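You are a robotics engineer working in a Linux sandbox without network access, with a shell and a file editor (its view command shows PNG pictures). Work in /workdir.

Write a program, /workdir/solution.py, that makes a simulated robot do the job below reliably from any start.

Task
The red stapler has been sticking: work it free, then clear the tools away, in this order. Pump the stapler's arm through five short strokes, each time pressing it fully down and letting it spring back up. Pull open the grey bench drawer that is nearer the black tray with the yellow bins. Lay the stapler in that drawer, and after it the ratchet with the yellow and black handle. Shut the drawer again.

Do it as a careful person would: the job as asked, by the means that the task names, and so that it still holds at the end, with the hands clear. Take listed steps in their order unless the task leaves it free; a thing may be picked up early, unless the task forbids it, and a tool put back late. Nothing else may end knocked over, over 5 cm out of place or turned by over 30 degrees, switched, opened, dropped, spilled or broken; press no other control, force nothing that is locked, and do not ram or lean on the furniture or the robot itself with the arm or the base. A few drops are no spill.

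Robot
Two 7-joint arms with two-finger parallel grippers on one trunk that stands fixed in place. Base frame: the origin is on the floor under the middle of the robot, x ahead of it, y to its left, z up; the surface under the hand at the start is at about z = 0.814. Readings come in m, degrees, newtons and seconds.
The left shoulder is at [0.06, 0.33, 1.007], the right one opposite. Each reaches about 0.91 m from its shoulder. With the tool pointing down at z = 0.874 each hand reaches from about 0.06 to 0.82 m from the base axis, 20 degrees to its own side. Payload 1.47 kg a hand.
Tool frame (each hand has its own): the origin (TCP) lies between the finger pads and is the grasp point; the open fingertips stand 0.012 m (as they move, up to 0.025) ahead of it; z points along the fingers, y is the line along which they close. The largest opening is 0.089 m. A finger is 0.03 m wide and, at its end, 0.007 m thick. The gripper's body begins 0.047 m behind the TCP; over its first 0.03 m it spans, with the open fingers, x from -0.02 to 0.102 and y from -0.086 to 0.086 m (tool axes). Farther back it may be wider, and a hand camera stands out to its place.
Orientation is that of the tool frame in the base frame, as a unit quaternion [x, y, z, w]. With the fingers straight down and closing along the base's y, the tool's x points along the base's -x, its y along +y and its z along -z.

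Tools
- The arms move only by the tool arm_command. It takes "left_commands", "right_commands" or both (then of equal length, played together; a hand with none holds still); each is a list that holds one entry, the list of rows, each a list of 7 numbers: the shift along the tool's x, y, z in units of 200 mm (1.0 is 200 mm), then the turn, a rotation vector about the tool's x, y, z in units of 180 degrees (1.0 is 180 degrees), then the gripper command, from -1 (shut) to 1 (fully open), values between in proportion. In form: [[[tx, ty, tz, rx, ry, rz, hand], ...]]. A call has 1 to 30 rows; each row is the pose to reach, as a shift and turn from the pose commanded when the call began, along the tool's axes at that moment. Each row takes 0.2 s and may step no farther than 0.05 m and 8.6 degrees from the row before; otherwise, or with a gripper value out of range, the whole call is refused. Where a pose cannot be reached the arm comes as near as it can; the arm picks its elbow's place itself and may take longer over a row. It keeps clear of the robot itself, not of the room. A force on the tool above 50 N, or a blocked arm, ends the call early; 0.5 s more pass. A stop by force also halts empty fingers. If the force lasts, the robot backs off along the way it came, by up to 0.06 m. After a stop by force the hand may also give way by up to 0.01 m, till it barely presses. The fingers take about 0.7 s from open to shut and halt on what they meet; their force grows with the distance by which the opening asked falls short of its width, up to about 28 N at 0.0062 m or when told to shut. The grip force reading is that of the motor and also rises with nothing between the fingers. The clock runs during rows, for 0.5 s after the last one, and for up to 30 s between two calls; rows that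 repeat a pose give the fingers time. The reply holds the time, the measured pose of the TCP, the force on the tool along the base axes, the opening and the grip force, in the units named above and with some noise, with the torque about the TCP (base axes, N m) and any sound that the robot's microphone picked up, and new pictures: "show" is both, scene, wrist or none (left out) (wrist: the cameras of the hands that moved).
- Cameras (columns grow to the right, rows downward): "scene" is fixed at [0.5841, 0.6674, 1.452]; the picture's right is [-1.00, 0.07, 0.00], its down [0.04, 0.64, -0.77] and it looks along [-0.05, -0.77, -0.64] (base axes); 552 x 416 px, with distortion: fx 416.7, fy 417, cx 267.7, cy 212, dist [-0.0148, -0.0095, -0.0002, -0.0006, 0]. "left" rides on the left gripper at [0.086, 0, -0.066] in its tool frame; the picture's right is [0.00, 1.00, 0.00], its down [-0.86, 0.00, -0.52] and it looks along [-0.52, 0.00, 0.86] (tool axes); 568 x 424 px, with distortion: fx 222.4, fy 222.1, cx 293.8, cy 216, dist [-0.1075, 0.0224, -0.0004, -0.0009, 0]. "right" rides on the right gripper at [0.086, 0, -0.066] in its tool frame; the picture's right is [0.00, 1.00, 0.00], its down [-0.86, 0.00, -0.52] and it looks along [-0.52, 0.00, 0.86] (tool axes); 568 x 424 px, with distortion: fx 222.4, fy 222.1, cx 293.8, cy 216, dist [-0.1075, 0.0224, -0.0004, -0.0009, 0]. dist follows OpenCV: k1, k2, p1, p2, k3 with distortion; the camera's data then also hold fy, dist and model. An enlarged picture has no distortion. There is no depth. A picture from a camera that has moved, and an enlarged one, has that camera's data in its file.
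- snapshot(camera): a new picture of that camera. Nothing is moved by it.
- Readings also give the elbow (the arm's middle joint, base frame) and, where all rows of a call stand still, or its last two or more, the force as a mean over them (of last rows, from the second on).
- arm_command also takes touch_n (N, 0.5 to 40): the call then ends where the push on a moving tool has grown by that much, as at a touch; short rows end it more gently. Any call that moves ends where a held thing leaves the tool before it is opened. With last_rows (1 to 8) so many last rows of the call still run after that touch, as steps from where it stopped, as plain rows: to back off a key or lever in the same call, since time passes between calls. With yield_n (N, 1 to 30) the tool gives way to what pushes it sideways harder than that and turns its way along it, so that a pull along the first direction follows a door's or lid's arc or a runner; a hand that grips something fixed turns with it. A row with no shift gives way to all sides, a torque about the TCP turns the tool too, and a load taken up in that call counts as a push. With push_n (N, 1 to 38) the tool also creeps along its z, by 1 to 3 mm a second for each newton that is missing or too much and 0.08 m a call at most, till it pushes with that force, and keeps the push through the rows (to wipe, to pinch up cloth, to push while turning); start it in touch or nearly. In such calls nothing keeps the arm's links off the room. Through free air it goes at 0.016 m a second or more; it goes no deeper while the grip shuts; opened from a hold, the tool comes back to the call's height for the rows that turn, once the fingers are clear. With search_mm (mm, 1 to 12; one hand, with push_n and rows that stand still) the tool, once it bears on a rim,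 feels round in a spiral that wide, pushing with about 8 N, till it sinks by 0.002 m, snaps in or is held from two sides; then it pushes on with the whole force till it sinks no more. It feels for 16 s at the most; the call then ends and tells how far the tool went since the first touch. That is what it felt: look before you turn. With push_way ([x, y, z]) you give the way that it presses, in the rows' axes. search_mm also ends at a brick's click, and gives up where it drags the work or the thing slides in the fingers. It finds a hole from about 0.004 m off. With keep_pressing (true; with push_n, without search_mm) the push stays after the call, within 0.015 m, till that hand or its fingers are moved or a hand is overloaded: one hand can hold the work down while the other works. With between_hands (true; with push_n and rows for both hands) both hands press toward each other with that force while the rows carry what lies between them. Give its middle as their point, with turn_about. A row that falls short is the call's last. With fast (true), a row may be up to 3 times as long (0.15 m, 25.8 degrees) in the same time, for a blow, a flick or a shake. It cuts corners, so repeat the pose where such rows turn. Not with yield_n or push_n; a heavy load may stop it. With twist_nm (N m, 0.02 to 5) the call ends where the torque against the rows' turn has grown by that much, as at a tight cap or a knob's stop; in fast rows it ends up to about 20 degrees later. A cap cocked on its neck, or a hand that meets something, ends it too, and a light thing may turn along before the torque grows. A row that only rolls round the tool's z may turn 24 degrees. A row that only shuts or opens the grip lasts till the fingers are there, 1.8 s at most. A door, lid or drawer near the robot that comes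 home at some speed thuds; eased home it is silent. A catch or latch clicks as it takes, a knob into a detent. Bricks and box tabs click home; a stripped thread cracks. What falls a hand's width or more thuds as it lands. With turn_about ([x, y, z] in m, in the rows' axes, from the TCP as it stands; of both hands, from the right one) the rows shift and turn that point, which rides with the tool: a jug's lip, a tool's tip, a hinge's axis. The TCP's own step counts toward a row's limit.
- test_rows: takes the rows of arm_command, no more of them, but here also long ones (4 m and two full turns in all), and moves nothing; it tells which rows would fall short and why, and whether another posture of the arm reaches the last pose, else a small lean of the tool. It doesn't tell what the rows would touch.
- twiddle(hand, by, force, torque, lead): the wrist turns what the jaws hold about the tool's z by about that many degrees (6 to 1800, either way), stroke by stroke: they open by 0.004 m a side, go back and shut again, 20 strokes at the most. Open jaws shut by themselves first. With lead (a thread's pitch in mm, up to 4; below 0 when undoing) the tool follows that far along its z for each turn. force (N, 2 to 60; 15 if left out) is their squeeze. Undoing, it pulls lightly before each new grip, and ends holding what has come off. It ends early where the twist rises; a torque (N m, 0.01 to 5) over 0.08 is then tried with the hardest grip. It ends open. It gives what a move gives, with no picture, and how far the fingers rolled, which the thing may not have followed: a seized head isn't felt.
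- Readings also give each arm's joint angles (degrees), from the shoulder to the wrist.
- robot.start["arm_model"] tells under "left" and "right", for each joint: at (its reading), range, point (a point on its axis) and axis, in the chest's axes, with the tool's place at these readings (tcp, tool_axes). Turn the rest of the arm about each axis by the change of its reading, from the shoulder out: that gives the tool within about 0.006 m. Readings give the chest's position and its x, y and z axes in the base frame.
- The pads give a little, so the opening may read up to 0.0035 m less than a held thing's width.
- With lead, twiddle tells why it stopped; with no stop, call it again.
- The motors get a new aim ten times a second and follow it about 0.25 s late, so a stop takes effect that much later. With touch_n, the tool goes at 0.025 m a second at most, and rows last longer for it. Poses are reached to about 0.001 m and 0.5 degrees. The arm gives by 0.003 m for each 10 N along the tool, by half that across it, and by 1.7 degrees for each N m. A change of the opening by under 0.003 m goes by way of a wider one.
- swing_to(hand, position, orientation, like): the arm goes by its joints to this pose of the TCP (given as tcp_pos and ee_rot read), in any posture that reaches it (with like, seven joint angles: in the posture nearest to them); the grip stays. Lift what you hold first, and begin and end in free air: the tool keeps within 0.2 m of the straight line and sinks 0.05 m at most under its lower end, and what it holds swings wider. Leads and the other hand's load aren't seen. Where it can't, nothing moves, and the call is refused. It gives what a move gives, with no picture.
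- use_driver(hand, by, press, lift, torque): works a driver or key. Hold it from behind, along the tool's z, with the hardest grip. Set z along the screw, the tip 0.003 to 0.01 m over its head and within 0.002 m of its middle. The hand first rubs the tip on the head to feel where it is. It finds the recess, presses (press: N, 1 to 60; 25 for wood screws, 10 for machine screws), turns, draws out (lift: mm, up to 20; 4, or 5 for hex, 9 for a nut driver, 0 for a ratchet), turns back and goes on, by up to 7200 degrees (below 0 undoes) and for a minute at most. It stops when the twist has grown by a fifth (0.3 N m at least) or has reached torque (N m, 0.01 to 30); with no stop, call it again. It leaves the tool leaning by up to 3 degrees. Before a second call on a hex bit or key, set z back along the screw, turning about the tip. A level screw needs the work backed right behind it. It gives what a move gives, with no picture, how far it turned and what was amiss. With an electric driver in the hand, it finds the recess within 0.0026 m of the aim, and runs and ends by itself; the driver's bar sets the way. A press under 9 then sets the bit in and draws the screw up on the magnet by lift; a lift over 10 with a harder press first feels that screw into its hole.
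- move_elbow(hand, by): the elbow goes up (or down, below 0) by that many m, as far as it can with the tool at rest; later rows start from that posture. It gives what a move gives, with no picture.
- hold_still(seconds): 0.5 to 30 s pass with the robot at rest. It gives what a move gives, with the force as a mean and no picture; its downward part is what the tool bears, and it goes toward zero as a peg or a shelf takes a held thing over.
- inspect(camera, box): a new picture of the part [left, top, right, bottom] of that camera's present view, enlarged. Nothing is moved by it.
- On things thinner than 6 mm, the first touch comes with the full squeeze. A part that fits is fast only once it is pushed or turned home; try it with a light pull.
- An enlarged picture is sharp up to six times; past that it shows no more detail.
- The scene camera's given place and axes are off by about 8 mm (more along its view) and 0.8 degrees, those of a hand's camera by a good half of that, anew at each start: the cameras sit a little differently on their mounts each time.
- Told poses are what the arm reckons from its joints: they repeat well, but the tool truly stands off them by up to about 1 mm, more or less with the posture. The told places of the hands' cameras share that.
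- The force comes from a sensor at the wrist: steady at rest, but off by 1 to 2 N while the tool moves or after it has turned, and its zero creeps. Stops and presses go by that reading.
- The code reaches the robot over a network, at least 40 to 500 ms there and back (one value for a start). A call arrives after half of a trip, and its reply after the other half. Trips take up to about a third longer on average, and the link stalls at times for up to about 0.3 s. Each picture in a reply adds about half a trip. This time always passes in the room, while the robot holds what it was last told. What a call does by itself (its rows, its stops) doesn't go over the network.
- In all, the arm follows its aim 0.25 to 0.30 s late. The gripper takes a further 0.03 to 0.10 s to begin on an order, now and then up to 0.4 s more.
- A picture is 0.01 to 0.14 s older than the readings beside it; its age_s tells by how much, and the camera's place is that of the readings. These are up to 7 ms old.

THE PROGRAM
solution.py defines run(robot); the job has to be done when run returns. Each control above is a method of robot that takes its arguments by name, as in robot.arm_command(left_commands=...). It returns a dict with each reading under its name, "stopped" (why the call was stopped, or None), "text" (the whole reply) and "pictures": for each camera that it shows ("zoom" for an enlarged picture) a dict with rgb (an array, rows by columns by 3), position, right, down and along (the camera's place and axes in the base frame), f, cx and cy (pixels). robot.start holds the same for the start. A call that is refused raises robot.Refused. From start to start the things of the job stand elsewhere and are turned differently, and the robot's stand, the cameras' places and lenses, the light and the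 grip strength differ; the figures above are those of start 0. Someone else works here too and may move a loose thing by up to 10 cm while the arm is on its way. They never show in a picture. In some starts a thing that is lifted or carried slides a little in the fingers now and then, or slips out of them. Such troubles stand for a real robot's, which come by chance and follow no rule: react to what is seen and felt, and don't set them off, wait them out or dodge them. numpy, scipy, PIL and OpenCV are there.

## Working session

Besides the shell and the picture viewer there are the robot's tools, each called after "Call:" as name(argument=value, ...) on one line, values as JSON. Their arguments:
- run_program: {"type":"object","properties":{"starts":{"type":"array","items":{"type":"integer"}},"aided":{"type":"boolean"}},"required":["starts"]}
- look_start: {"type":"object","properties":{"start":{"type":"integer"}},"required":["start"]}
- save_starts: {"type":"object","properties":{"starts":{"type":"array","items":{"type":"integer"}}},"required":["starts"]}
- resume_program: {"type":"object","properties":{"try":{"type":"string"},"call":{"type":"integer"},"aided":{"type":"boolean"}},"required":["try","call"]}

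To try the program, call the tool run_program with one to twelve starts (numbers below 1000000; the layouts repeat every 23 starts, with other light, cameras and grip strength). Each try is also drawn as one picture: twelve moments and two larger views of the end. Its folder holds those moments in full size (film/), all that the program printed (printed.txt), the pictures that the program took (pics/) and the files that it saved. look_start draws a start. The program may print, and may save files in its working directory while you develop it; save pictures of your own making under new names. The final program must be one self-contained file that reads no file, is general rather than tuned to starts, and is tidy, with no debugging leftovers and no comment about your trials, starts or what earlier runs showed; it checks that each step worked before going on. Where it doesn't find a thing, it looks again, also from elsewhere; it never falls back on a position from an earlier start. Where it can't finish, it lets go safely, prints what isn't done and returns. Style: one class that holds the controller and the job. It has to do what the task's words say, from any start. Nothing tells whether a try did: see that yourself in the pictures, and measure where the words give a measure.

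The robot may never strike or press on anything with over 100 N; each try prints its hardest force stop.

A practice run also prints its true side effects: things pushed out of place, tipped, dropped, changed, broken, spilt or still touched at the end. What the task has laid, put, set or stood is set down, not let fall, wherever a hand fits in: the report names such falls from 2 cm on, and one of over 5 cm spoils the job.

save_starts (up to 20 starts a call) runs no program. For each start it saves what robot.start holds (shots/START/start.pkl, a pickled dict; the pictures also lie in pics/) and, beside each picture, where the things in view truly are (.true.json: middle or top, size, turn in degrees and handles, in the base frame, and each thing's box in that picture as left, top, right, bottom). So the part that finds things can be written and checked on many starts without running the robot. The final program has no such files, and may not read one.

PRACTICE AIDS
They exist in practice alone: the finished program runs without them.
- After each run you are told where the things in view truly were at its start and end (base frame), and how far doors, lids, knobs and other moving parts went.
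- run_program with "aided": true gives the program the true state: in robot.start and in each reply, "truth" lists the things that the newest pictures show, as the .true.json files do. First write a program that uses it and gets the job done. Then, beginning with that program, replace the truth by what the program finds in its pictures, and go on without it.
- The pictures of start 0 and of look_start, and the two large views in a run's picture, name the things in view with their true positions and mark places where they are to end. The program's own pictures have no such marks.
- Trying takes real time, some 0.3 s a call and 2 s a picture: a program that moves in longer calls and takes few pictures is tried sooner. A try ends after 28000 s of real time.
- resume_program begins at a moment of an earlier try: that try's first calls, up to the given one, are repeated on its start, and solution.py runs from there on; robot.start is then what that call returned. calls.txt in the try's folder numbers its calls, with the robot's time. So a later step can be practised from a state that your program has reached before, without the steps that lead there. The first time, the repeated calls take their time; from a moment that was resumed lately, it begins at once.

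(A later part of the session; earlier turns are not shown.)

```bash
cd /workdir && cat src/a_head.py src/b_robot.py
```

```text
"""Pump the red stapler five times, then shut it and the ratchet away in the bench drawer.

Things on the bench are given in the bench frame: its origin is on the floor under the middle
of the shut drawer's handle, u runs along the front edge away from the yellow bins, n points
out of the bench and z up. The frame itself is found with the hand cameras at every start.
"""
import itertools
from collections import namedtuple

import cv2
import numpy as np
from scipy import ndimage
from scipy.optimize import least_squares
from scipy.spatial.transform import Rotation

X, Y, UP = np.eye(3)

# The robot (m, radians). Seen from the front of the bench, the tools lie to the right of the drawer.
TOOL_HAND, DRAWER_HAND = "right", "left"
UPPER_ARM, FOREARM = 0.2977, 0.3512
UPPER_CRANK, FORE_CRANK = np.radians([10.16, 12.75])
WRIST_OFFSET, TOOL_LENGTH, FULL_OPENING = 0.076, 0.247, 0.089
HAND_CAMERA = np.array([0.086, 0.0, -0.066])
ROBOT_PLATE = np.array([[-0.12, -0.45, 0.68], [0.17, 0.45, 0.74]])

# The bench and its fittings (bench frame); boxes are [low corner, high corner].
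TOP_Z, FRONT_N = 0.826, -0.047
MAT_FRONT, MAT_BACK, MAT_SIDE = -0.068, -0.761, -0.471
SCALE = np.array([[-0.116, -0.354, TOP_Z], [0.184, -0.084, 0.900]])
FITTINGS = [
    SCALE,
    [[-0.84, -0.40, TOP_Z], [-0.527, -0.13, 0.941]],   # yellow bins
    [[0.20, -0.38, TOP_Z], [0.42, -0.07, 0.96]],       # blue bin
    [[-1.10, -0.80, TOP_Z], [-0.86, -0.62, 1.19]],     # tablet stand
]
CARCASS = [
    [[-1.10, -0.79, 0.754], [1.20, FRONT_N, TOP_Z]],
    [[-1.10, -0.79, 0.0], [-0.25, FRONT_N, 0.76]],
    [[0.25, -0.79, 0.0], [1.20, -0.035, 0.76]],
]

# The drawer, as it stands when shut.
HANDLE_Z, HANDLE_HALF, HANDLE_THICK = 0.700, 0.070, 0.012
PANEL_OUT, PANEL_IN, PANEL_HALF, RIM_Z = -0.037, -0.056, 0.245, 0.745
FLOOR_Z, FLOOR_HALF, WIDE_OPEN = 0.649, 0.227, 0.348
HANDLE_OPENING = 0.032
MAP_CORNER, MAP_CELL = np.array([-0.24, -0.18]), 0.002

Pose = namedtuple("Pose", "p R")

# A tool's own frame has x along it (to the stapler's nose, to the ratchet's head) and z up from
# what it lies on. Its grips are places along x, the nearest to its centre of mass first.
Kind = namedtuple("Kind", "name size grip_width grip_height grips")
STAPLER = Kind("stapler", (0.150, 0.038, 0.058), 0.038, 0.022, (-0.006, 0.007, -0.019, 0.02, -0.032))
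RATCHET = Kind("ratchet", (0.200, 0.034, 0.032), 0.016, 0.016, (0.037,))

# Cross-sections of the stapler's red cap (x, half width, bottom, top), and the spot on it to press.
CAP = [(-0.0719, 0.0116, 0.0277, 0.0389), (-0.0670, 0.0170, 0.0271, 0.0409), (-0.0302, 0.0175, 0.0270, 0.0525),
       (0.0049, 0.0190, 0.0345, 0.0569), (0.0398, 0.0176, 0.0389, 0.0585), (0.0614, 0.0160, 0.0431, 0.0572),
       (0.0679, 0.0082, 0.0439, 0.0546)]
HINGE, FULL_DIP = np.array([-0.06, 0.0, 0.024]), np.radians(9)
PRESS_SPOT, STROKE, STROKES = np.array([0.041, 0.0, 0.057]), 0.015, 5

# Where a tool lies: its middle over the surface under it (bench frame), its heading, its roll about x,
# and how far the stapler's arm is down.
Place = namedtuple("Place", "p yaw roll dip", defaults=(0.0, 0.0))

# A pose of the hand in a tool's own frame, with the opening that the fingers come with.
Grip = namedtuple("Grip", "p R opening")


def dot(a, b):
    return np.einsum("...i,...i", a, b)


def unit(v):
    return v / np.maximum(np.sqrt(dot(v, v)), 1e-9)[..., None]


def turn(axis, angle):
    """Rotation matrices about an axis, for one angle or for many (radians)."""
    vectors = np.asarray(angle, float)[..., None] * axis
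    return Rotation.from_rotvec(vectors.reshape(-1, 3)).as_matrix().reshape(vectors.shape + (3,))


def wrap(angle):
    return (angle + np.pi) % (2 * np.pi) - np.pi


def combos(*values):
    """Every combination of the given values, as one array for each argument."""
    return np.array(list(itertools.product(*values)), float).T


def box_distance(points, box):
    """Signed distance from points to an upright box."""
    beyond = np.array([np.abs(values - (low + high) / 2) - (high - low) / 2
                       for values, low, high in zip(np.moveaxis(points, -1, 0), *box)])
    return np.linalg.norm(np.maximum(beyond, 0), axis=0) + np.minimum(beyond.max(axis=0), 0)


def size_as_it_lies(kind, roll):
    length, width, height = kind.size
    return np.array([length, height, width] if roll else kind.size)


def box_points(kind, roll):
    """Points along the long edges of the box round a tool, in its own frame."""
    return combos(np.linspace(-0.5, 0.5, 7), (-0.5, 0.5), (0, 1)).T * size_as_it_lies(kind, roll)


def placed(points, place):
    """Points of a tool's own frame in the bench frame, for one place or for many."""
    return place.p[..., None, :] + points @ turn(UP, -np.asarray(place.yaw))


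class Job:
    """The robot's controller and the job that it does."""

    class Trouble(Exception):
        """A step did not work out."""

    def __init__(self, robot):
        self.robot = robot
        self.state = dict(robot.start)
        chest = np.array(robot.start["chest position"])
        self.arms = robot.start["arm_model"]
        self.shoulder = {hand: chest + arm["point"][0] for hand, arm in self.arms.items()}
        self.opening = {hand: FULL_OPENING for hand in self.arms}
        self.mount = {hand: np.zeros(6) for hand in self.arms}
        self.bench = None
        self.drawer = 0.0
        self.handle_grip = None
        self.handle_bias = None
        self.floor_map = None
        self.places = {}
        self.trust = {}
        self.lifted = set()
        self.strokes = 0
        self.press_force = 12

    # ------------------------------------------------------------------ frames and reach

    def to_bench(self, points):
        return (np.asarray(points, float) - self.bench.p) @ self.bench.R

    def to_base(self, points):
        return np.asarray(points, float) @ self.bench.R.T + self.bench.p

    def posture(self, hand, poses):
        """Elbow-up postures for tool poses: joint angles, spare reach, elbow and wrist places."""
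        shoulder = self.shoulder[hand]
        p, R = poses.p.reshape(-1, 1, 3), poses.R.reshape(-1, 1, 3, 3)
        z = R[..., 2]
        roll = np.radians(np.arange(-164, 165, 8.0))[None]
        offset = np.cos(roll)[..., None] * R[..., 0] - np.sin(roll)[..., None] * R[..., 1]
        wrist = p - TOOL_LENGTH * z - WRIST_OFFSET * offset - shoulder
        span = np.sqrt(dot(wrist, wrist))
        out = unit(wrist * [1, 1, 0])

        def corner(beside, opposite):
            return np.arccos(np.clip((beside**2 + span**2 - opposite**2) / (2 * beside * span), -1, 1))

        def leaning(angle):
            return np.sin(angle)[..., None] * out + np.cos(angle)[..., None] * UP

        slope = np.arccos(wrist[..., 2] / span)
        upper = slope - corner(UPPER_ARM, FOREARM)
        fore = slope + corner(FOREARM, UPPER_ARM) + FORE_CRANK
        fore_axis, hinge, side = leaning(fore), np.cross(offset, z), np.cross(UP, out)
        twist = np.arctan2(dot(np.cross(side, hinge), fore_axis), dot(side, hinge))
        misfit = np.abs(np.arctan2(dot(fore_axis, hinge), dot(fore_axis, offset)))
        best = np.arange(len(span)), np.argmin(misfit + 0.05 * np.abs(twist), axis=1)
        joints = np.degrees(np.stack(np.broadcast_arrays(
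            np.arctan2(out[..., 1], out[..., 0]), upper - UPPER_CRANK, 0.0, fore - upper + UPPER_CRANK,
            twist, np.arccos(np.clip(dot(fore_axis, z), -1, 1)), roll), axis=-1)[best])
        sound = ((misfit[best] < 0.17) & (joints[:, 3] < 160) & (np.abs(joints[:, 4]) < 150)
                 & (joints[:, 5] > 10) & (np.linalg.norm(wrist[best][:, :2], axis=1) > 0.12))
        joints[:, ::2] *= np.sign(self.arms[hand]["axis"][0][2])
        spare = np.where(sound, UPPER_ARM + FOREARM - span[best], -1.0)
        return joints, spare, shoulder + UPPER_ARM * leaning(upper)[best], shoulder + wrist[best]

    @staticmethod
    def tip_ahead(opening):
        """How far the fingertips stand ahead of the TCP at an opening."""
        return 0.025 - 0.013 * (opening / FULL_OPENING) ** 3

    def hand_balls(self, opening):
        """Balls (x, y, z, radius) in the tool frame that cover the hand; the fingers' twelve come first."""
        tip, half = self.tip_ahead(opening), opening / 2
        fourfold = [(0.013, half + 0.0035, tip - 0.0035, 0.0035), (0.010, half + 0.007, tip - 0.017, 0.007),
                    (0.006, half + 0.008, tip - 0.045, 0.011), (0.014, 0.042, -0.057, 0.011)]
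        twofold = [(0, 0.044 + 0.83 * half, tip - 0.066 - 0.2 * half, 0.009), (0, 0.016, -0.073, 0.030),
                   (0, 0.022, -0.115, 0.036)]
        single = [(-0.040, 0, -0.100, 0.028), (0.092, 0, -0.082, 0.023), (0.060, 0, -0.105, 0.012),
                  (0, 0, -0.165, 0.054), (0, 0, -0.220, 0.044), (0, 0, -0.265, 0.046)]
        return np.array([(a * x, b * y, z, r) for x, y, z, r in fourfold for a in (-1, 1) for b in (-1, 1)]
                        + [(x, b * y, z, r) for x, y, z, r in twofold for b in (-1, 1)] + single)

    @staticmethod
    def drawer_walls(out):
        return [[[-PANEL_HALF, out + PANEL_IN, 0.62], [PANEL_HALF, out + PANEL_OUT, RIM_Z]],
                [[-FLOOR_HALF - 0.01, -0.5, 0.62], [-FLOOR_HALF, out + PANEL_IN, RIM_Z - 0.005]],
                [[FLOOR_HALF, -0.5, 0.62], [FLOOR_HALF + 0.01, out + PANEL_IN, RIM_Z - 0.005]]]

    def clearance(self, points, drawer):
        """Distances from bench points to the robot's plate, the drawer and all that is fixed but the bench top."""
        gaps = box_distance(self.to_base(points), ROBOT_PLATE)
        for box in FITTINGS + CARCASS[1:] + self.drawer_walls(drawer):
            gaps = np.minimum(gaps, box_distance(points, box))
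        return gaps

    def distance_to(self, kind, points):
        place = self.places[kind]
        size = size_as_it_lies(kind, place.roll)
        return box_distance((points - place.p) @ turn(UP, place.yaw), [size * [-0.5, -0.5, 0], size * [0.5, 0.5, 0.95]])

    def assess(self, hand, poses, opening, drawer=None, touching=None, holding=None):
        """For tool poses: joint angles, spare reach, and the room between the arm and what is around it."""
        joints, spare, elbow, wrist = self.posture(hand, poses)
        balls = self.hand_balls(opening)
        centres = poses.p.reshape(-1, 1, 3) + balls[:, :3] @ poses.R.reshape(-1, 3, 3).transpose(0, 2, 1)
        forearm = wrist[:, None] + np.linspace(0, 1, 4)[:, None] * (elbow - wrist)[:, None]
        centres = self.to_bench(np.concatenate([centres, forearm], axis=1))
        finger = np.arange(centres.shape[1]) < 12
        gaps = np.minimum(self.clearance(centres, self.drawer if drawer is None else drawer),
                          box_distance(centres, CARCASS[0]) + 0.03 * (finger & (centres[..., 2] > TOP_Z)))
        for kind in self.places.keys() - {holding}:
            gaps = np.minimum(gaps, self.distance_to(kind, centres) + 0.06 * finger * (kind is touching))
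        return joints, spare, (gaps - np.r_[balls[:, 3], 0.075, 0.075, 0.075, 0.06]).min(1)

    def hand_at(self, place, grip, lift=0.0):
        """The hand's pose for a grip on a tool at one place, or at many."""
        p = placed(np.asarray(grip.p)[..., None, :], place)[..., 0, :]
        return Pose(self.to_base(p + lift * UP), self.bench.R @ turn(UP, place.yaw) @ grip.R)

    # ------------------------------------------------------------------ moving

    def call(self, control, **arguments):
        reply = getattr(self.robot, control)(**arguments)
        self.state.update(reply)
        return reply

    def pose(self, hand):
        return Pose(np.array(self.state[hand + "_tcp_pos"], float),
                    Rotation.from_quat(self.state[hand + "_ee_rot"]).as_matrix())

    def width(self, hand):
        return self.state[hand + "_grip_width"]

    def force(self, hand):
        return np.array(self.state[hand + "_force"], float)

    def follow(self, hand, poses, **options):
        """Send tool poses as rows, one each, till they are done or a call is stopped."""
        grip = float(np.clip(2 * self.opening[hand] / FULL_OPENING - 1, -1, 1))
        poses = list(poses)
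        while True:
            here = self.pose(hand)
            poses = self.line(here, poses[0], 0.045)[:-1][:20] + poses
            rows = [[*((pose.p - here.p) @ here.R / 0.2).tolist(),
                     *(Rotation.from_matrix(here.R.T @ pose.R).as_rotvec() / np.pi).tolist(), grip]
                    for pose in poses[:30]]
            rows = list(itertools.takewhile(lambda row: np.linalg.norm(row[3:6]) < 0.9, rows))
            reply = self.call("arm_command", **{hand + "_commands": [rows]}, **options)
            poses = poses[len(rows):]
            if reply["stopped"] or not poses:
                return reply

    @staticmethod
    def line(start, end, step):
        """Evenly spaced poses after start, up to end."""
        swivel = Rotation.from_matrix(end.R @ start.R.T).as_rotvec()
        count = int(max(np.linalg.norm(end.p - start.p) / step, np.linalg.norm(swivel) / np.radians(8))) + 1
        return [Pose(start.p + part * (end.p - start.p), turn(swivel, part) @ start.R)
                for part in np.arange(1, count + 1) / count]

    def move(self, hand, goal, step=0.03, **options):
        return self.follow(hand, self.line(self.pose(hand), goal, step), **options)

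    def shift(self, hand, by, step=0.03, **options):
        here = self.pose(hand)
        return self.move(hand, Pose(here.p + by, here.R), step, **options)

    def set_fingers(self, hand, opening):
        self.opening[hand] = opening
        return self.follow(hand, [self.pose(hand)] * 2)

    def is_at(self, hand, goal, within=0.006):
        here = self.pose(hand)
        return (np.linalg.norm(here.p - goal.p) < within
                and Rotation.from_matrix(here.R @ goal.R.T).magnitude() < np.radians(3))

    def passable(self, hand, poses):
        """Whether the arm can run through these poses in one posture, clear of what is around it."""
        joints, spare, room = self.assess(hand, Pose(*map(np.array, zip(*poses))), self.opening[hand])
        joints = np.vstack([self.state[hand + "_joint angles"], joints])
        return (spare.min() > -0.002 and room.min() > min(0.012, room[0], room[-1]) - 0.002
                and np.abs(np.diff(joints, axis=0)).max() < 60)

    def swing(self, hand, goal):
        self.call("swing_to", hand=hand, position=goal.p.tolist(), like=self.posture(hand, goal)[0][0].tolist(),
                  orientation=Rotation.from_matrix(goal.R).as_quat().tolist())

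    def aloft(self, hand, pose, height):
        """The pose raised to a height, and drawn in toward the shoulder as far as reach asks."""
        inward = unit((self.shoulder[hand] - pose.p) * [1, 1, 0])
        places = pose.p + max(height - pose.p[2], 0) * UP + np.arange(0, 0.2, 0.01)[:, None] * inward
        return Pose(places[np.argmax(self.posture(hand, Pose(places, pose.R))[1] > 0.002)], pose.R)

    def travel(self, hand, goal):
        """Take the empty hand to a pose: straight over the tools where it can, else by a high swing."""
        here = self.pose(hand)
        low = TOP_Z + 0.10 if np.linalg.norm((goal.p - here.p)[:2]) > 0.04 else 0.0
        corners = [here, self.aloft(hand, here, low), self.aloft(hand, goal, low), goal]
        poses = [pose for a, b in zip(corners, corners[1:]) for pose in self.line(a, b, 0.035)]
        if self.bench is not None and self.passable(hand, poses):
            self.follow(hand, poses)
        else:
            high = TOP_Z + 0.21
            if here.p[2] < high:
                self.move(hand, self.aloft(hand, here, TOP_Z + 0.10))
                self.move(hand, self.aloft(hand, here, high))
            self.swing(hand, self.aloft(hand, goal, high))
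            if goal.p[2] < high:
                self.move(hand, self.aloft(hand, goal, TOP_Z + 0.10))
                self.move(hand, goal)
        if not self.is_at(hand, goal) and not self.state["stopped"]:
            self.move(hand, goal)
        if not self.is_at(hand, goal, 0.012):
            raise self.Trouble(f"the {hand} hand did not get where it was sent")

    def park(self, hand):
        side = np.sign(self.shoulder[hand][1])
        self.travel(hand, Pose(self.shoulder[hand] + [0.27, 0.19 * side, 0.10],
                               turn(UP, 0.6 * side) @ turn(X, np.pi)))

    # ------------------------------------------------------------------ pictures

    @staticmethod
    def camera_pose(target, distance, heading, slant, roll):
        """Tool poses that put a point in the part of the hand camera's view that the fingers leave free."""
        sight = turn(UP, heading) @ turn(Y, -slant) @ turn(UP, roll) @ turn(X, np.pi)
        R = sight @ turn(Y, np.radians(17))
        return Pose(target - np.asarray(distance)[..., None] * sight[..., 2] - R @ HAND_CAMERA, R)

    def look_at(self, hand, target, distance, slant=0.0, roll=0.0, veer=0.0):
        """Take a picture of a bench point from as near to the asked view (degrees) as the arm allows."""
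        target = self.to_base(target)
        away = target - self.shoulder[hand]
        slants, rolls, veers, ranges = combos(range(-20, 61, 5), range(-90, 91, 15), (0, veer / 2, veer),
                                              distance * np.array([0.85, 1, 1.2, 1.5]))
        poses = self.camera_pose(target, ranges, np.arctan2(away[1], away[0]) + np.radians(veers),
                                 np.radians(slants), np.radians(rolls))
        _, spare, room = self.assess(hand, poses, FULL_OPENING)
        cost = (np.abs(slants - slant) + 0.4 * np.abs(rolls - roll) + 0.4 * np.abs(veers - veer)
                + 60 * np.abs(ranges / distance - 1))
        cost[(spare < 0.01) | (room < 0.03) | (poses.p[:, 2] < TOP_Z + 0.10)] = np.inf
        if np.isinf(cost.min()):
            raise self.Trouble("no place to look from")
        self.travel(hand, Pose(poses.p[cost.argmin()], poses.R[cost.argmin()]))
        if self.opening[hand] < FULL_OPENING:
            self.set_fingers(hand, FULL_OPENING)
        return self.picture(hand)

    def picture(self, hand):
        """A hand camera's picture, with the ray of each pixel and a mask of what the hand leaves in view."""
        view = dict(self.call("snapshot", camera=hand)["pictures"][hand], hand=hand)
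        rows, columns = np.indices(view["rgb"].shape[:2])
        pixels = np.stack([columns, rows], axis=-1).astype(np.float32)
        lens = np.array([[view["f"], 0, view["cx"]], [0, view.get("fy", view["f"]), view["cy"]], [0, 0, 1]])
        flat = cv2.undistortPoints(pixels.reshape(-1, 1, 2), lens, np.array(view.get("dist", np.zeros(5)), float))
        view["rays"] = np.dstack([flat.reshape(pixels.shape), np.ones(rows.shape)])

        camera, tool = self.camera(view), self.pose(hand)
        origin, rays = (camera.p - tool.p) @ tool.R, view["rays"] @ (camera.R.T @ tool.R)
        half, tip = self.width(hand) / 2, self.tip_ahead(self.width(hand))
        view["free"] = np.ones(rows.shape, bool)
        for x in np.linspace(-0.017, 0.017, 5):
            cut = origin + rays * ((x - origin[0]) / np.minimum(rays[..., :1], -1e-6))
            beside, back = np.abs(cut[..., 1]) - half, tip - cut[..., 2]
            finger = (back > -0.003) & (beside > -0.002) & ((beside < 0.017) | (back > 0.03))
            view["free"] &= ~finger & (cut[..., 2] > -0.03)
        return view

    def camera(self, view):
        """Where the camera stood for a picture, corrected by what is known of its mount."""
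        axes = np.column_stack([view["right"], view["down"], view["along"]])
        error = self.mount[view["hand"]]
        return Pose(view["position"] + axes @ error[:3], axes @ turn(error[3:], 1.0))

    def project(self, view, points):
        """The pixels (column, row) at which base-frame points show."""
        camera = self.camera(view)
        local = (points - camera.p) @ camera.R
        x, y = np.moveaxis(np.clip(local[..., :2] / np.maximum(local[..., 2:], 1e-3), -4, 4), -1, 0)
        k1, k2, p1, p2, k3 = view.get("dist", np.zeros(5))
        r2 = np.minimum(x * x + y * y, 4.0)
        radial = 1 + r2 * (k1 + r2 * (k2 + r2 * k3))
        x, y = x * radial + 2 * p1 * x * y + p2 * (r2 + 2 * x * x), y * radial + p1 * (r2 + 2 * y * y) + 2 * p2 * x * y
        return np.stack([view["f"] * x + view["cx"], view.get("fy", view["f"]) * y + view["cy"]], axis=-1)

    def on_level(self, view, rays, height):
        """Where camera rays meet a level plane, in the bench frame."""
        camera = self.camera(view)
        rays = rays @ camera.R.T
        return self.to_bench(camera.p + rays * (height - camera.p[2]) / np.minimum(rays[..., 2:], -1e-3))

    @staticmethod
    def sample(image, pixels):
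        """An image's values at a 2-D array of pixels; zero outside of it."""
        return cv2.remap(image.astype(np.float32), pixels.astype(np.float32), None, cv2.INTER_LINEAR)

    @staticmethod
    def brightness(view):
        return np.log(view["rgb"].mean(axis=2) + 8.0)

    @staticmethod
    def yellow(view):
        """How yellow each pixel is, from 0 to 1."""
        r, g, b = np.moveaxis(cv2.GaussianBlur(view["rgb"].astype(np.float32), (0, 0), 0.7), -1, 0)
        return np.clip(4 * (g - b - 0.8 * np.abs(r - g)) / (g + 40) - 0.2, 0, 1)

    @staticmethod
    def red(view):
        """Which pixels are red; faint reflections beside a stronger red are left out."""
        r, g, b = np.moveaxis(cv2.GaussianBlur(view["rgb"].astype(np.float32), (0, 0), 0.7), -1, 0)
        strength = (r - g) * ((r - g > 0.22 * r + 8) & (np.abs(g - b) < 0.33 * (r - g) + 2))
        return strength > 0.4 * ndimage.maximum_filter(strength, 15)
```

```bash
cd /workdir && cat src/c_bench.py src/d_tools.py src/e_pump.py
```

```text
    # ------------------------------------------------------------------ finding the bench

    def spot_bench(self, view):
        """The best match (score, frame) for the mat's corner: two bright rails, the yellow bins behind one."""
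        cell = 0.005
        grid = np.stack(np.meshgrid(*[np.arange(-170, 171) * cell] * 2, [0.0], indexing="ij"), axis=-1)[:, :, 0]
        middle = np.array([*view["position"][:2], TOP_Z])
        layers = np.dstack([self.brightness(view), self.yellow(view), view["free"]])
        from_above = self.sample(layers, self.project(view, middle + grid))

        def mean_over(layer, us, ns):
            """For each place of the mat's corner, the mean of a layer over a rectangle of the bench."""
            size = [max(1, round((high - low) / cell)) for low, high in (us, ns)]
            offset = np.round([(MAT_SIDE - np.mean(us)) / cell, (MAT_FRONT - np.mean(ns)) / cell])
            return ndimage.shift(ndimage.uniform_filter(layer, size, mode="constant"), offset, order=0)

        best = 0.0, None
        for angle in np.radians(np.arange(0, 180, 1.5)):
            axes = turn(UP, angle)
            light, yellow, seen = np.moveaxis(self.sample(from_above, (grid @ axes.T)[..., 1::-1] / cell + 170), -1, 0)
            seen = ndimage.minimum_filter(seen, 3) > 0.99
            rise_u, rise_n = [np.clip(4 * slope, -1, 1) * seen for slope in np.gradient(light)]
            front = mean_over(rise_n, (MAT_SIDE, 0.05), (MAT_FRONT, MAT_FRONT))
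            side = mean_over(-rise_u, (MAT_SIDE, MAT_SIDE), (-0.60, -0.14))
            back = mean_over(-rise_n, (MAT_SIDE, 0.05), (MAT_BACK, MAT_BACK))
            rough = mean_over(np.hypot(rise_u, rise_n), (MAT_SIDE + 0.01, -0.15), (-0.60, MAT_FRONT - 0.01))
            bins = mean_over(yellow * seen, (-0.85, -0.55), (-0.40, -0.14))
            score = (front + side + np.minimum(front, side) + 0.5 * back - 3 * rough) * (0.6 + np.minimum(2 * bins, 0.4))
            peak = np.unravel_index(score.argmax(), score.shape)
            if score[peak] > best[0]:
                best = score[peak], Pose(middle + axes @ (grid[peak] - [MAT_SIDE, MAT_FRONT, TOP_Z]), axes)
        return best

    def mat_edges(self, view, reach):
        """Rays to the mat's edges, sought this far from where they should be: (rays, outward, distance) each."""
        light = np.dstack([view["rgb"].mean(axis=2), view["free"]])
        across = np.linspace(-reach, reach, 61)
        edges = []
        for outward, level, along, span in [(Y, MAT_FRONT, X, (-0.46, 0.20)), (-Y, -MAT_BACK, X, (-0.46, 0.20)),
                                            (-X, -MAT_SIDE, Y, (-0.68, -0.145))]:
            line = outward * level + TOP_Z * UP + np.arange(*span, 0.01)[:, None] * along
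            pixels = self.project(view, self.to_base(line[:, None] + across[:, None] * outward))
            profile, seen = np.moveaxis(self.sample(light, pixels), -1, 0)
            dark = np.median(profile[:, :10], axis=1, keepdims=True)
            bright = profile.max(axis=1, keepdims=True)
            step = np.argmax(profile > (dark + bright) / 2, axis=1)
            good = (seen.min(1) > 0.99) & (bright[:, 0] > 1.35 * dark[:, 0] + 10) & (step > 8) & (step < 54)
            rays = self.sample(view["rays"], pixels)[np.arange(len(step)), step]
            edges.append((rays[good], outward, level))
        return edges

    def place_bench(self, x, y, angle):
        self.bench = Pose(np.array([x, y, 0.0]), turn(UP, angle))

    def fit_bench(self, views):
        """Fit the bench frame and the camera's mount to the mat's edges; gives the count of points that agree."""
        hand = views[0]["hand"]
        spread = np.r_[[0.005] * 3, np.radians([0.4] * 3), 0.3]

        def misfits(guess, edges):
            self.place_bench(*guess[:3])
            self.mount[hand] = guess[3:9] * spread[:6]
            parts = []
            for view, rays, outward, level in edges:
                points = self.on_level(view, rays, TOP_Z)
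                sight = self.to_base(points) - view["position"]
                pixel = dot(sight, sight) / -sight[:, 2] / view["f"] / np.linalg.norm(rays, axis=1)
                parts.append(((points @ outward - level) / pixel - guess[9] * spread[6]) / 0.4)
            return np.concatenate(parts + [np.repeat(guess[3:] / 2, 16)])

        guess = np.r_[self.bench.p[:2], np.arctan2(self.bench.R[1, 0], self.bench.R[0, 0]),
                      self.mount[hand] / spread[:6], 0.0]
        for reach in (0.022, 0.008):
            edges = [(view, *edge) for view in views for edge in self.mat_edges(view, reach)]
            guess = least_squares(misfits, guess, loss="cauchy", f_scale=150 * reach, args=(edges,),
                                  x_scale=np.r_[0.004, 0.004, 0.01, np.ones(7)]).x
            agreeing = np.abs(misfits(guess, edges)[:-16 * 7]) < 2
        return agreeing.sum()

    def survey(self):
        """Find the bench frame, and the tools if they show."""
        self.bench = None
        self.park(DRAWER_HAND)
        for x, y in ((0.70, -0.28), (0.58, -0.55), (0.70, 0.0), (0.40, -0.70), (0.50, -0.30)):
            heading = np.arctan2(y - self.shoulder[TOOL_HAND][1], x)
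            self.travel(TOOL_HAND, self.camera_pose(np.array([x, y, TOP_Z]), 0.48, heading, np.radians(10), 0.0))
            views = [self.picture(TOOL_HAND)]
            score, self.bench = self.spot_bench(views[0])
            if score > 1.45 and self.fit_bench(views) > 60:
                views += [self.look_at(TOOL_HAND, [u, n, TOP_Z], *sight) for u, n, *sight in (
                    (-0.33, -0.33, 0.42, 0, -70), (-0.36, -0.16, 0.24, 0, 0), (-0.20, -0.05, 0.36, 10, 70))]
                if self.fit_bench(views) > 200:
                    for view, kind in itertools.product(views, (STAPLER, RATCHET)):
                        self.recognise(view, kind)
                    return
            self.bench, self.mount[TOOL_HAND] = None, np.zeros(6)
        raise self.Trouble("the bench is nowhere to be seen")

    # ------------------------------------------------------------------ finding the tools

    def bears(self, point):
        """Whether the bench top, the scale or the open drawer has a surface at this bench point."""
        u, n, z = point
        if z == FLOOR_Z:
            return abs(u) < FLOOR_HALF and -0.14 < n < self.drawer + PANEL_IN
        on_scale = box_distance(np.array([u, n]), SCALE[:, :2]) < 0
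        return -0.53 < u < 0.3 and -0.78 < n < FRONT_N + 0.01 and on_scale == (z > TOP_Z)

    @staticmethod
    def cap_points(roll, dip):
        """Points on the stapler's red cap, with the stapler upright or rolled onto a side."""
        angle = np.arange(16) * np.pi / 8
        c, s = [np.sign(wave) * np.sqrt(np.abs(wave)) for wave in (np.cos(angle), np.sin(angle))]
        points = np.vstack([np.column_stack([np.full(16, x), half * c, (low + high + (high - low) * s) / 2])
                            for x, half, low, high in CAP])
        points = (points - HINGE) @ turn(Y, dip).T + HINGE
        return (points - STAPLER.size * UP / 2) @ turn(X, roll).T + size_as_it_lies(STAPLER, roll) * UP / 2

    def fit_cap(self, view, outline, start):
        """Lay the stapler's cap over an outline in a picture; gives (misfit in m, place)."""
        camera = self.camera(view)
        ways = turn(UP, np.arange(24) * np.pi / 12)[:, :2, 0].T
        distance = np.linalg.norm(self.to_base(start.p) - camera.p)
        facing = Rotation.align_vectors([unit(outline).mean(axis=0)], [UP])[0].as_matrix()
        rays = outline @ facing
        extent = (rays[:, :2] / rays[:, 2:] @ ways).max(axis=0)
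        cap, free = self.cap_points(start.roll, start.dip), view["free"].astype(np.float32)

        def laid(guess):
            points = self.to_base(cap @ turn(UP, guess[2]).T + [*guess[:2], start.p[2]])
            return points, self.sample(free, self.project(view, points[None]))[0] > 0.5

        def misfits(guess):
            points, shown = laid(guess)
            local = (points - camera.p) @ camera.R @ facing
            spans = local[:, :2] / np.maximum(local[:, 2:], 1e-3) @ ways
            gaps = distance * (extent - spans.max(axis=0))
            return np.where(shown[spans.argmax(axis=0)] | (gaps > 0), gaps, 0.15 * gaps)

        fit = least_squares(misfits, [*start.p[:2], start.yaw], loss="soft_l1", f_scale=0.001,
                            x_scale=[0.01, 0.01, 0.15], max_nfev=25)
        misfit = np.abs(fit.fun).mean() if laid(fit.x)[1].mean() > 0.5 else np.inf
        return misfit, start._replace(p=np.r_[fit.x[:2], start.p[2]], yaw=wrap(fit.x[2]))

    def stapler_matches(self, view, height):
        """Places on one level at which the stapler explains a red patch: (misfit, place), good below 1."""
        mask = cv2.morphologyEx(self.red(view).astype(np.uint8), cv2.MORPH_OPEN, np.ones((3, 3), np.uint8))
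        for contour in cv2.findContours(mask, cv2.RETR_EXTERNAL, cv2.CHAIN_APPROX_NONE)[0]:
            hull = cv2.convexHull(contour)
            outline = view["rays"][hull[:, 0, 1], hull[:, 0, 0]]
            flat = self.on_level(view, outline, height + 0.04)[:, :2]
            centre, sides, angle = cv2.minAreaRect(flat.astype(np.float32))
            if not (0.09 < max(sides) < 0.2 and min(sides) > 0.012 and self.bears([*centre, height])):
                continue
            inside = cv2.fillConvexPoly(np.zeros_like(mask), hull, 1) > 0
            if mask[inside].sum() < 0.72 * (view["free"] | mask)[inside].sum():
                continue
            yaw = np.radians(angle + 90 * (sides[1] > sides[0]))
            for half_turn in (0, np.pi):
                for lie in ((0.0, 0.0), (0.0, FULL_DIP), (np.pi / 2, 0.0), (-np.pi / 2, 0.0)):
                    misfit, place = self.fit_cap(view, outline, Place(np.r_[centre, height], yaw + half_turn, *lie))
                    yield misfit / 0.0025 + 0.15 * any(lie), place

    def ratchet_matches(self, view, height):
        """Places on one level at which the ratchet explains the picture: (misfit, place), good below 1."""
        layers = np.dstack([self.yellow(view), self.brightness(view), view["free"]]).astype(np.float32)

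        def look_up(points):
            points = np.concatenate([points, np.full(points.shape[:2] + (1,), height + 0.016)], axis=2)
            return np.moveaxis(self.sample(layers, self.project(view, self.to_base(points))), -1, 0)

        def under(guesses, x, y):
            """The layers at points of the ratchet, for each guess (u, n, yaw)."""
            c, s = np.cos(guesses[:, 2:]), np.sin(guesses[:, 2:])
            return look_up(guesses[:, None, :2] + np.stack([c * x - s * y, s * x + c * y], axis=-1))

        x, y = combos(np.arange(-0.1085, 0.012, 0.003), np.arange(-0.0195, 0.02, 0.003))
        end = (x < -0.083) & (np.hypot((x + 0.086) / 0.0155, y / 0.015) < 1)
        collar = (np.abs(x + 0.009) < 0.013) & (np.abs(y) < 0.012)
        rubber = (np.abs(x + 0.052) < 0.027) & (np.abs(y) < 0.011)

        def likeness(guesses):
            yellow, light, seen = under(guesses, x, y)

            def mean(values, where):
                return (values * seen * where).sum(1, keepdims=True) / ((seen * where).sum(1, keepdims=True) + 1e-6)

            product = np.clip((mean(light, end | collar) - mean(light, rubber)) / 0.2, 0, 1)
            for band, zone in ((end, x < -0.052), (collar, x > -0.052)):
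                a, b = yellow - mean(yellow, zone), band - mean(band, zone)
                match = mean(a * b, zone) / np.sqrt((mean(a * a, zone) + 0.003) * mean(b * b, zone) + 1e-9)
                product *= np.maximum(match, 0) * (seen[:, band].mean(1, keepdims=True) > 0.4)
            return np.sqrt(product[:, 0])

        def round_head(guess):
            angle, radius = combos(np.arange(24) * np.pi / 12, np.arange(0.011, 0.0225, 0.001))
            _, light, seen = under(guess[None], 0.083 + radius * np.cos(angle), radius * np.sin(angle))
            contrast = np.percentile(np.ptp(light.reshape(24, -1), axis=1), 25)
            return min(contrast / 0.5, 1) if seen.mean() > 0.8 else 0.5

        cells = np.stack(np.meshgrid(np.arange(-0.56, 0.32, 0.003), np.arange(-0.80, 0.32, 0.003)), axis=-1)
        yellow = look_up(cells)[0]
        spots = cv2.GaussianBlur(yellow, (0, 0), 2) - cv2.GaussianBlur(yellow, (0, 0), 6)
        for spot in cells[(spots > 0.15) & (spots == ndimage.maximum_filter(spots, 7))]:
            if not self.bears([*spot, height]):
                continue
            yaws = np.radians(np.arange(0, 360, 5.0))
            guesses = np.column_stack([spot + 0.009 * turn(UP, yaws)[:, :2, 0], yaws])
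            scores = likeness(guesses)
            for size in (0.003, 0.003, 0.0015, 0.0007) if scores.max() > 0.3 else ():
                guesses = guesses[scores.argmax()] + size * combos((-1, 0, 1), (-1, 0, 1), (-24, -12, 0, 12, 24)).T
                scores = likeness(guesses)
            best = guesses[scores.argmax()]
            misfit = (1 - scores.max()) / 0.34 + 0.6 * (1 - round_head(best))
            yield misfit, Place(np.r_[best[:2], height], wrap(best[2]))

    def recognise(self, view, kind):
        """Note where a picture shows a tool to lie; gives that place, or None.

        Which way round it lies is weighed over the pictures, since some views can't tell."""
        def alike(a, b):
            return b is not None and a.roll == b.roll and abs(wrap(a.yaw - b.yaw)) < 0.5

        search = self.stapler_matches if kind is STAPLER else self.ratchet_matches
        levels = (TOP_Z, FLOOR_Z, SCALE[1, 2]) if kind in self.lifted else (TOP_Z,)
        ranked = [(misfit - self.trust.get(kind, 0) * alike(place, self.places.get(kind)), misfit, place)
                  for height in levels for misfit, place in search(view, height)]
        rank, misfit, best = min(ranked, key=lambda match: match[0], default=(0, np.inf, None))
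        if misfit >= 1:
            return None
        self.trust[kind] = min([0.6] + [other - rank for other, _, place in ranked if not alike(place, best)])
        self.places[kind] = best
        return best

    def look_closely(self, kind):
        """Look at a tool where it was last seen, from other sides if need be; gives its place, or None."""
        place = self.places[kind]
        away = place.p - self.to_bench(self.shoulder[TOOL_HAND])
        across = np.degrees(wrap(2 * (place.yaw - np.arctan2(away[1], away[0])) + np.pi) / 2)
        sights = [(0.24, 35, -0.65 * across, across), (0.26, 0, 0, 0), (0.30, 20, 60, 0)]
        for sight in sights[kind is RATCHET:]:
            if self.recognise(self.look_at(TOOL_HAND, place.p + 0.016 * UP, *sight), kind):
                return self.places[kind]
        return None

    def find(self, kind):
        """Where a tool lies now. It is sought at its last place, then all over the mat and in the drawer."""
        if kind in self.places and self.look_closely(kind):
            return self.places[kind]
        targets = [[u, n, TOP_Z] for u, n in ((-0.32, -0.2), (-0.32, -0.52), (-0.1, -0.2), (-0.05, -0.5))]
        if kind in self.lifted:
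            targets.insert(1, [-0.06, self.drawer / 2 - 0.06, FLOOR_Z])
        for roll, target in itertools.product((0, 70), targets):
            self.places.pop(kind, None)
            if self.recognise(self.look_at(TOOL_HAND, target, 0.36, 10, roll), kind) and self.look_closely(kind):
                return self.places[kind]
        self.places.pop(kind, None)
        raise self.Trouble(f"the {kind.name} is nowhere to be seen")

    def line_up(self, kind, grip, lift):
        """Hover over a grip on a tool, till a picture from there shows that the hand is over it."""
        for _ in range(4):
            before = self.places[kind]
            self.travel(TOOL_HAND, self.hand_at(before, grip, lift))
            now = self.recognise(self.picture(TOOL_HAND), kind)
            if now is None or now.roll != before.roll:
                break
            moved = np.linalg.norm(now.p - before.p) + 0.04 * abs(wrap(now.yaw - before.yaw))
            if moved < 0.004:
                return now
            if moved > 0.025:
                break
        raise self.Trouble(f"the {kind.name} is no longer where it was")

    # ------------------------------------------------------------------ pumping the stapler

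    def plan_press(self):
        """How to set the shut fingers on the stapler's cap: as upright as reach allows, the camera at its side."""
        place = self.places[STAPLER]
        away = place.p - self.to_bench(self.shoulder[TOOL_HAND])
        heading = np.arctan2(away[1], away[0]) - place.yaw
        veer, lean, roll = np.radians(combos((-40, -20, 0, 20, 40), range(0, 66, 5), range(-180, 180, 10)))
        R = turn(UP, heading + veer) @ turn(Y, -lean) @ turn(UP, roll) @ turn(X, np.pi)
        corners = combos((-0.014, 0.014), (-0.006, 0.006), [self.tip_ahead(0)]).T @ R.transpose(0, 2, 1)
        lowest = corners[..., 2].min(axis=1)
        share = np.exp((lowest[:, None] - corners[..., 2]) / 0.002)
        contact = (share[..., None] * corners).sum(axis=1) / share.sum(axis=1, keepdims=True)
        aims = Grip(PRESS_SPOT - np.column_stack([contact[:, :2], lowest]), R, 0.0)
        cost = np.degrees(lean) + 25 * R[:, 0, 0] ** 2 + 10 / share.sum(axis=1)
        for lift in (0.02, -STROKE):
            joints, spare, room = self.assess(TOOL_HAND, self.hand_at(place, aims, lift), 0.0, touching=STAPLER)
            cost += 0.03 * np.abs(joints[:, 6]) + 1000 * np.maximum(0.012 - np.minimum(spare, room), 0)
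            cost[(spare < 0.001) | (room < 0.002)] = np.inf
        if np.isinf(cost.min()):
            raise self.Trouble("the stapler's arm is out of reach")
        return Grip(aims.p[cost.argmin()], R[cost.argmin()], 0.0)

    def stroke(self, gap):
        """Press down till a hard stop and let up at once; gives how far under the cap's top the stop came."""
        start = self.pose(TOOL_HAND)
        deep = Pose(start.p - (gap + STROKE + 0.014 + 0.0008 * self.press_force) * UP, start.R)
        back = [Pose(deep.p + (gap + STROKE) * part * UP, start.R) for part in (0.5, 1.0)]
        self.follow(TOOL_HAND, self.line(start, deep, 0.005) + back, touch_n=self.press_force, last_rows=len(back))
        return STROKE + start.p[2] - self.pose(TOOL_HAND).p[2]

    def pump(self):
        """Make the strokes that are still missing. Each is felt to hit the bottom and seen to come back up."""
        gap = 0.010
        if self.find(STAPLER).roll:
            raise self.Trouble("the stapler lies on its side")
        aim = self.plan_press()
        self.set_fingers(TOOL_HAND, aim.opening)
        while not self.line_up(STAPLER, aim, gap).dip:
            if self.strokes == STROKES:
                return
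            short = STROKE - self.stroke(gap)
            if abs(short) > 0.005:
                self.press_force += 4 * int(short > 0)
                self.shift(TOOL_HAND, (0.01 - short) * UP)
                raise self.Trouble("a stroke did not end on the stapler's stop")
            self.strokes += 1
        raise self.Trouble("the stapler's arm stays down")
```

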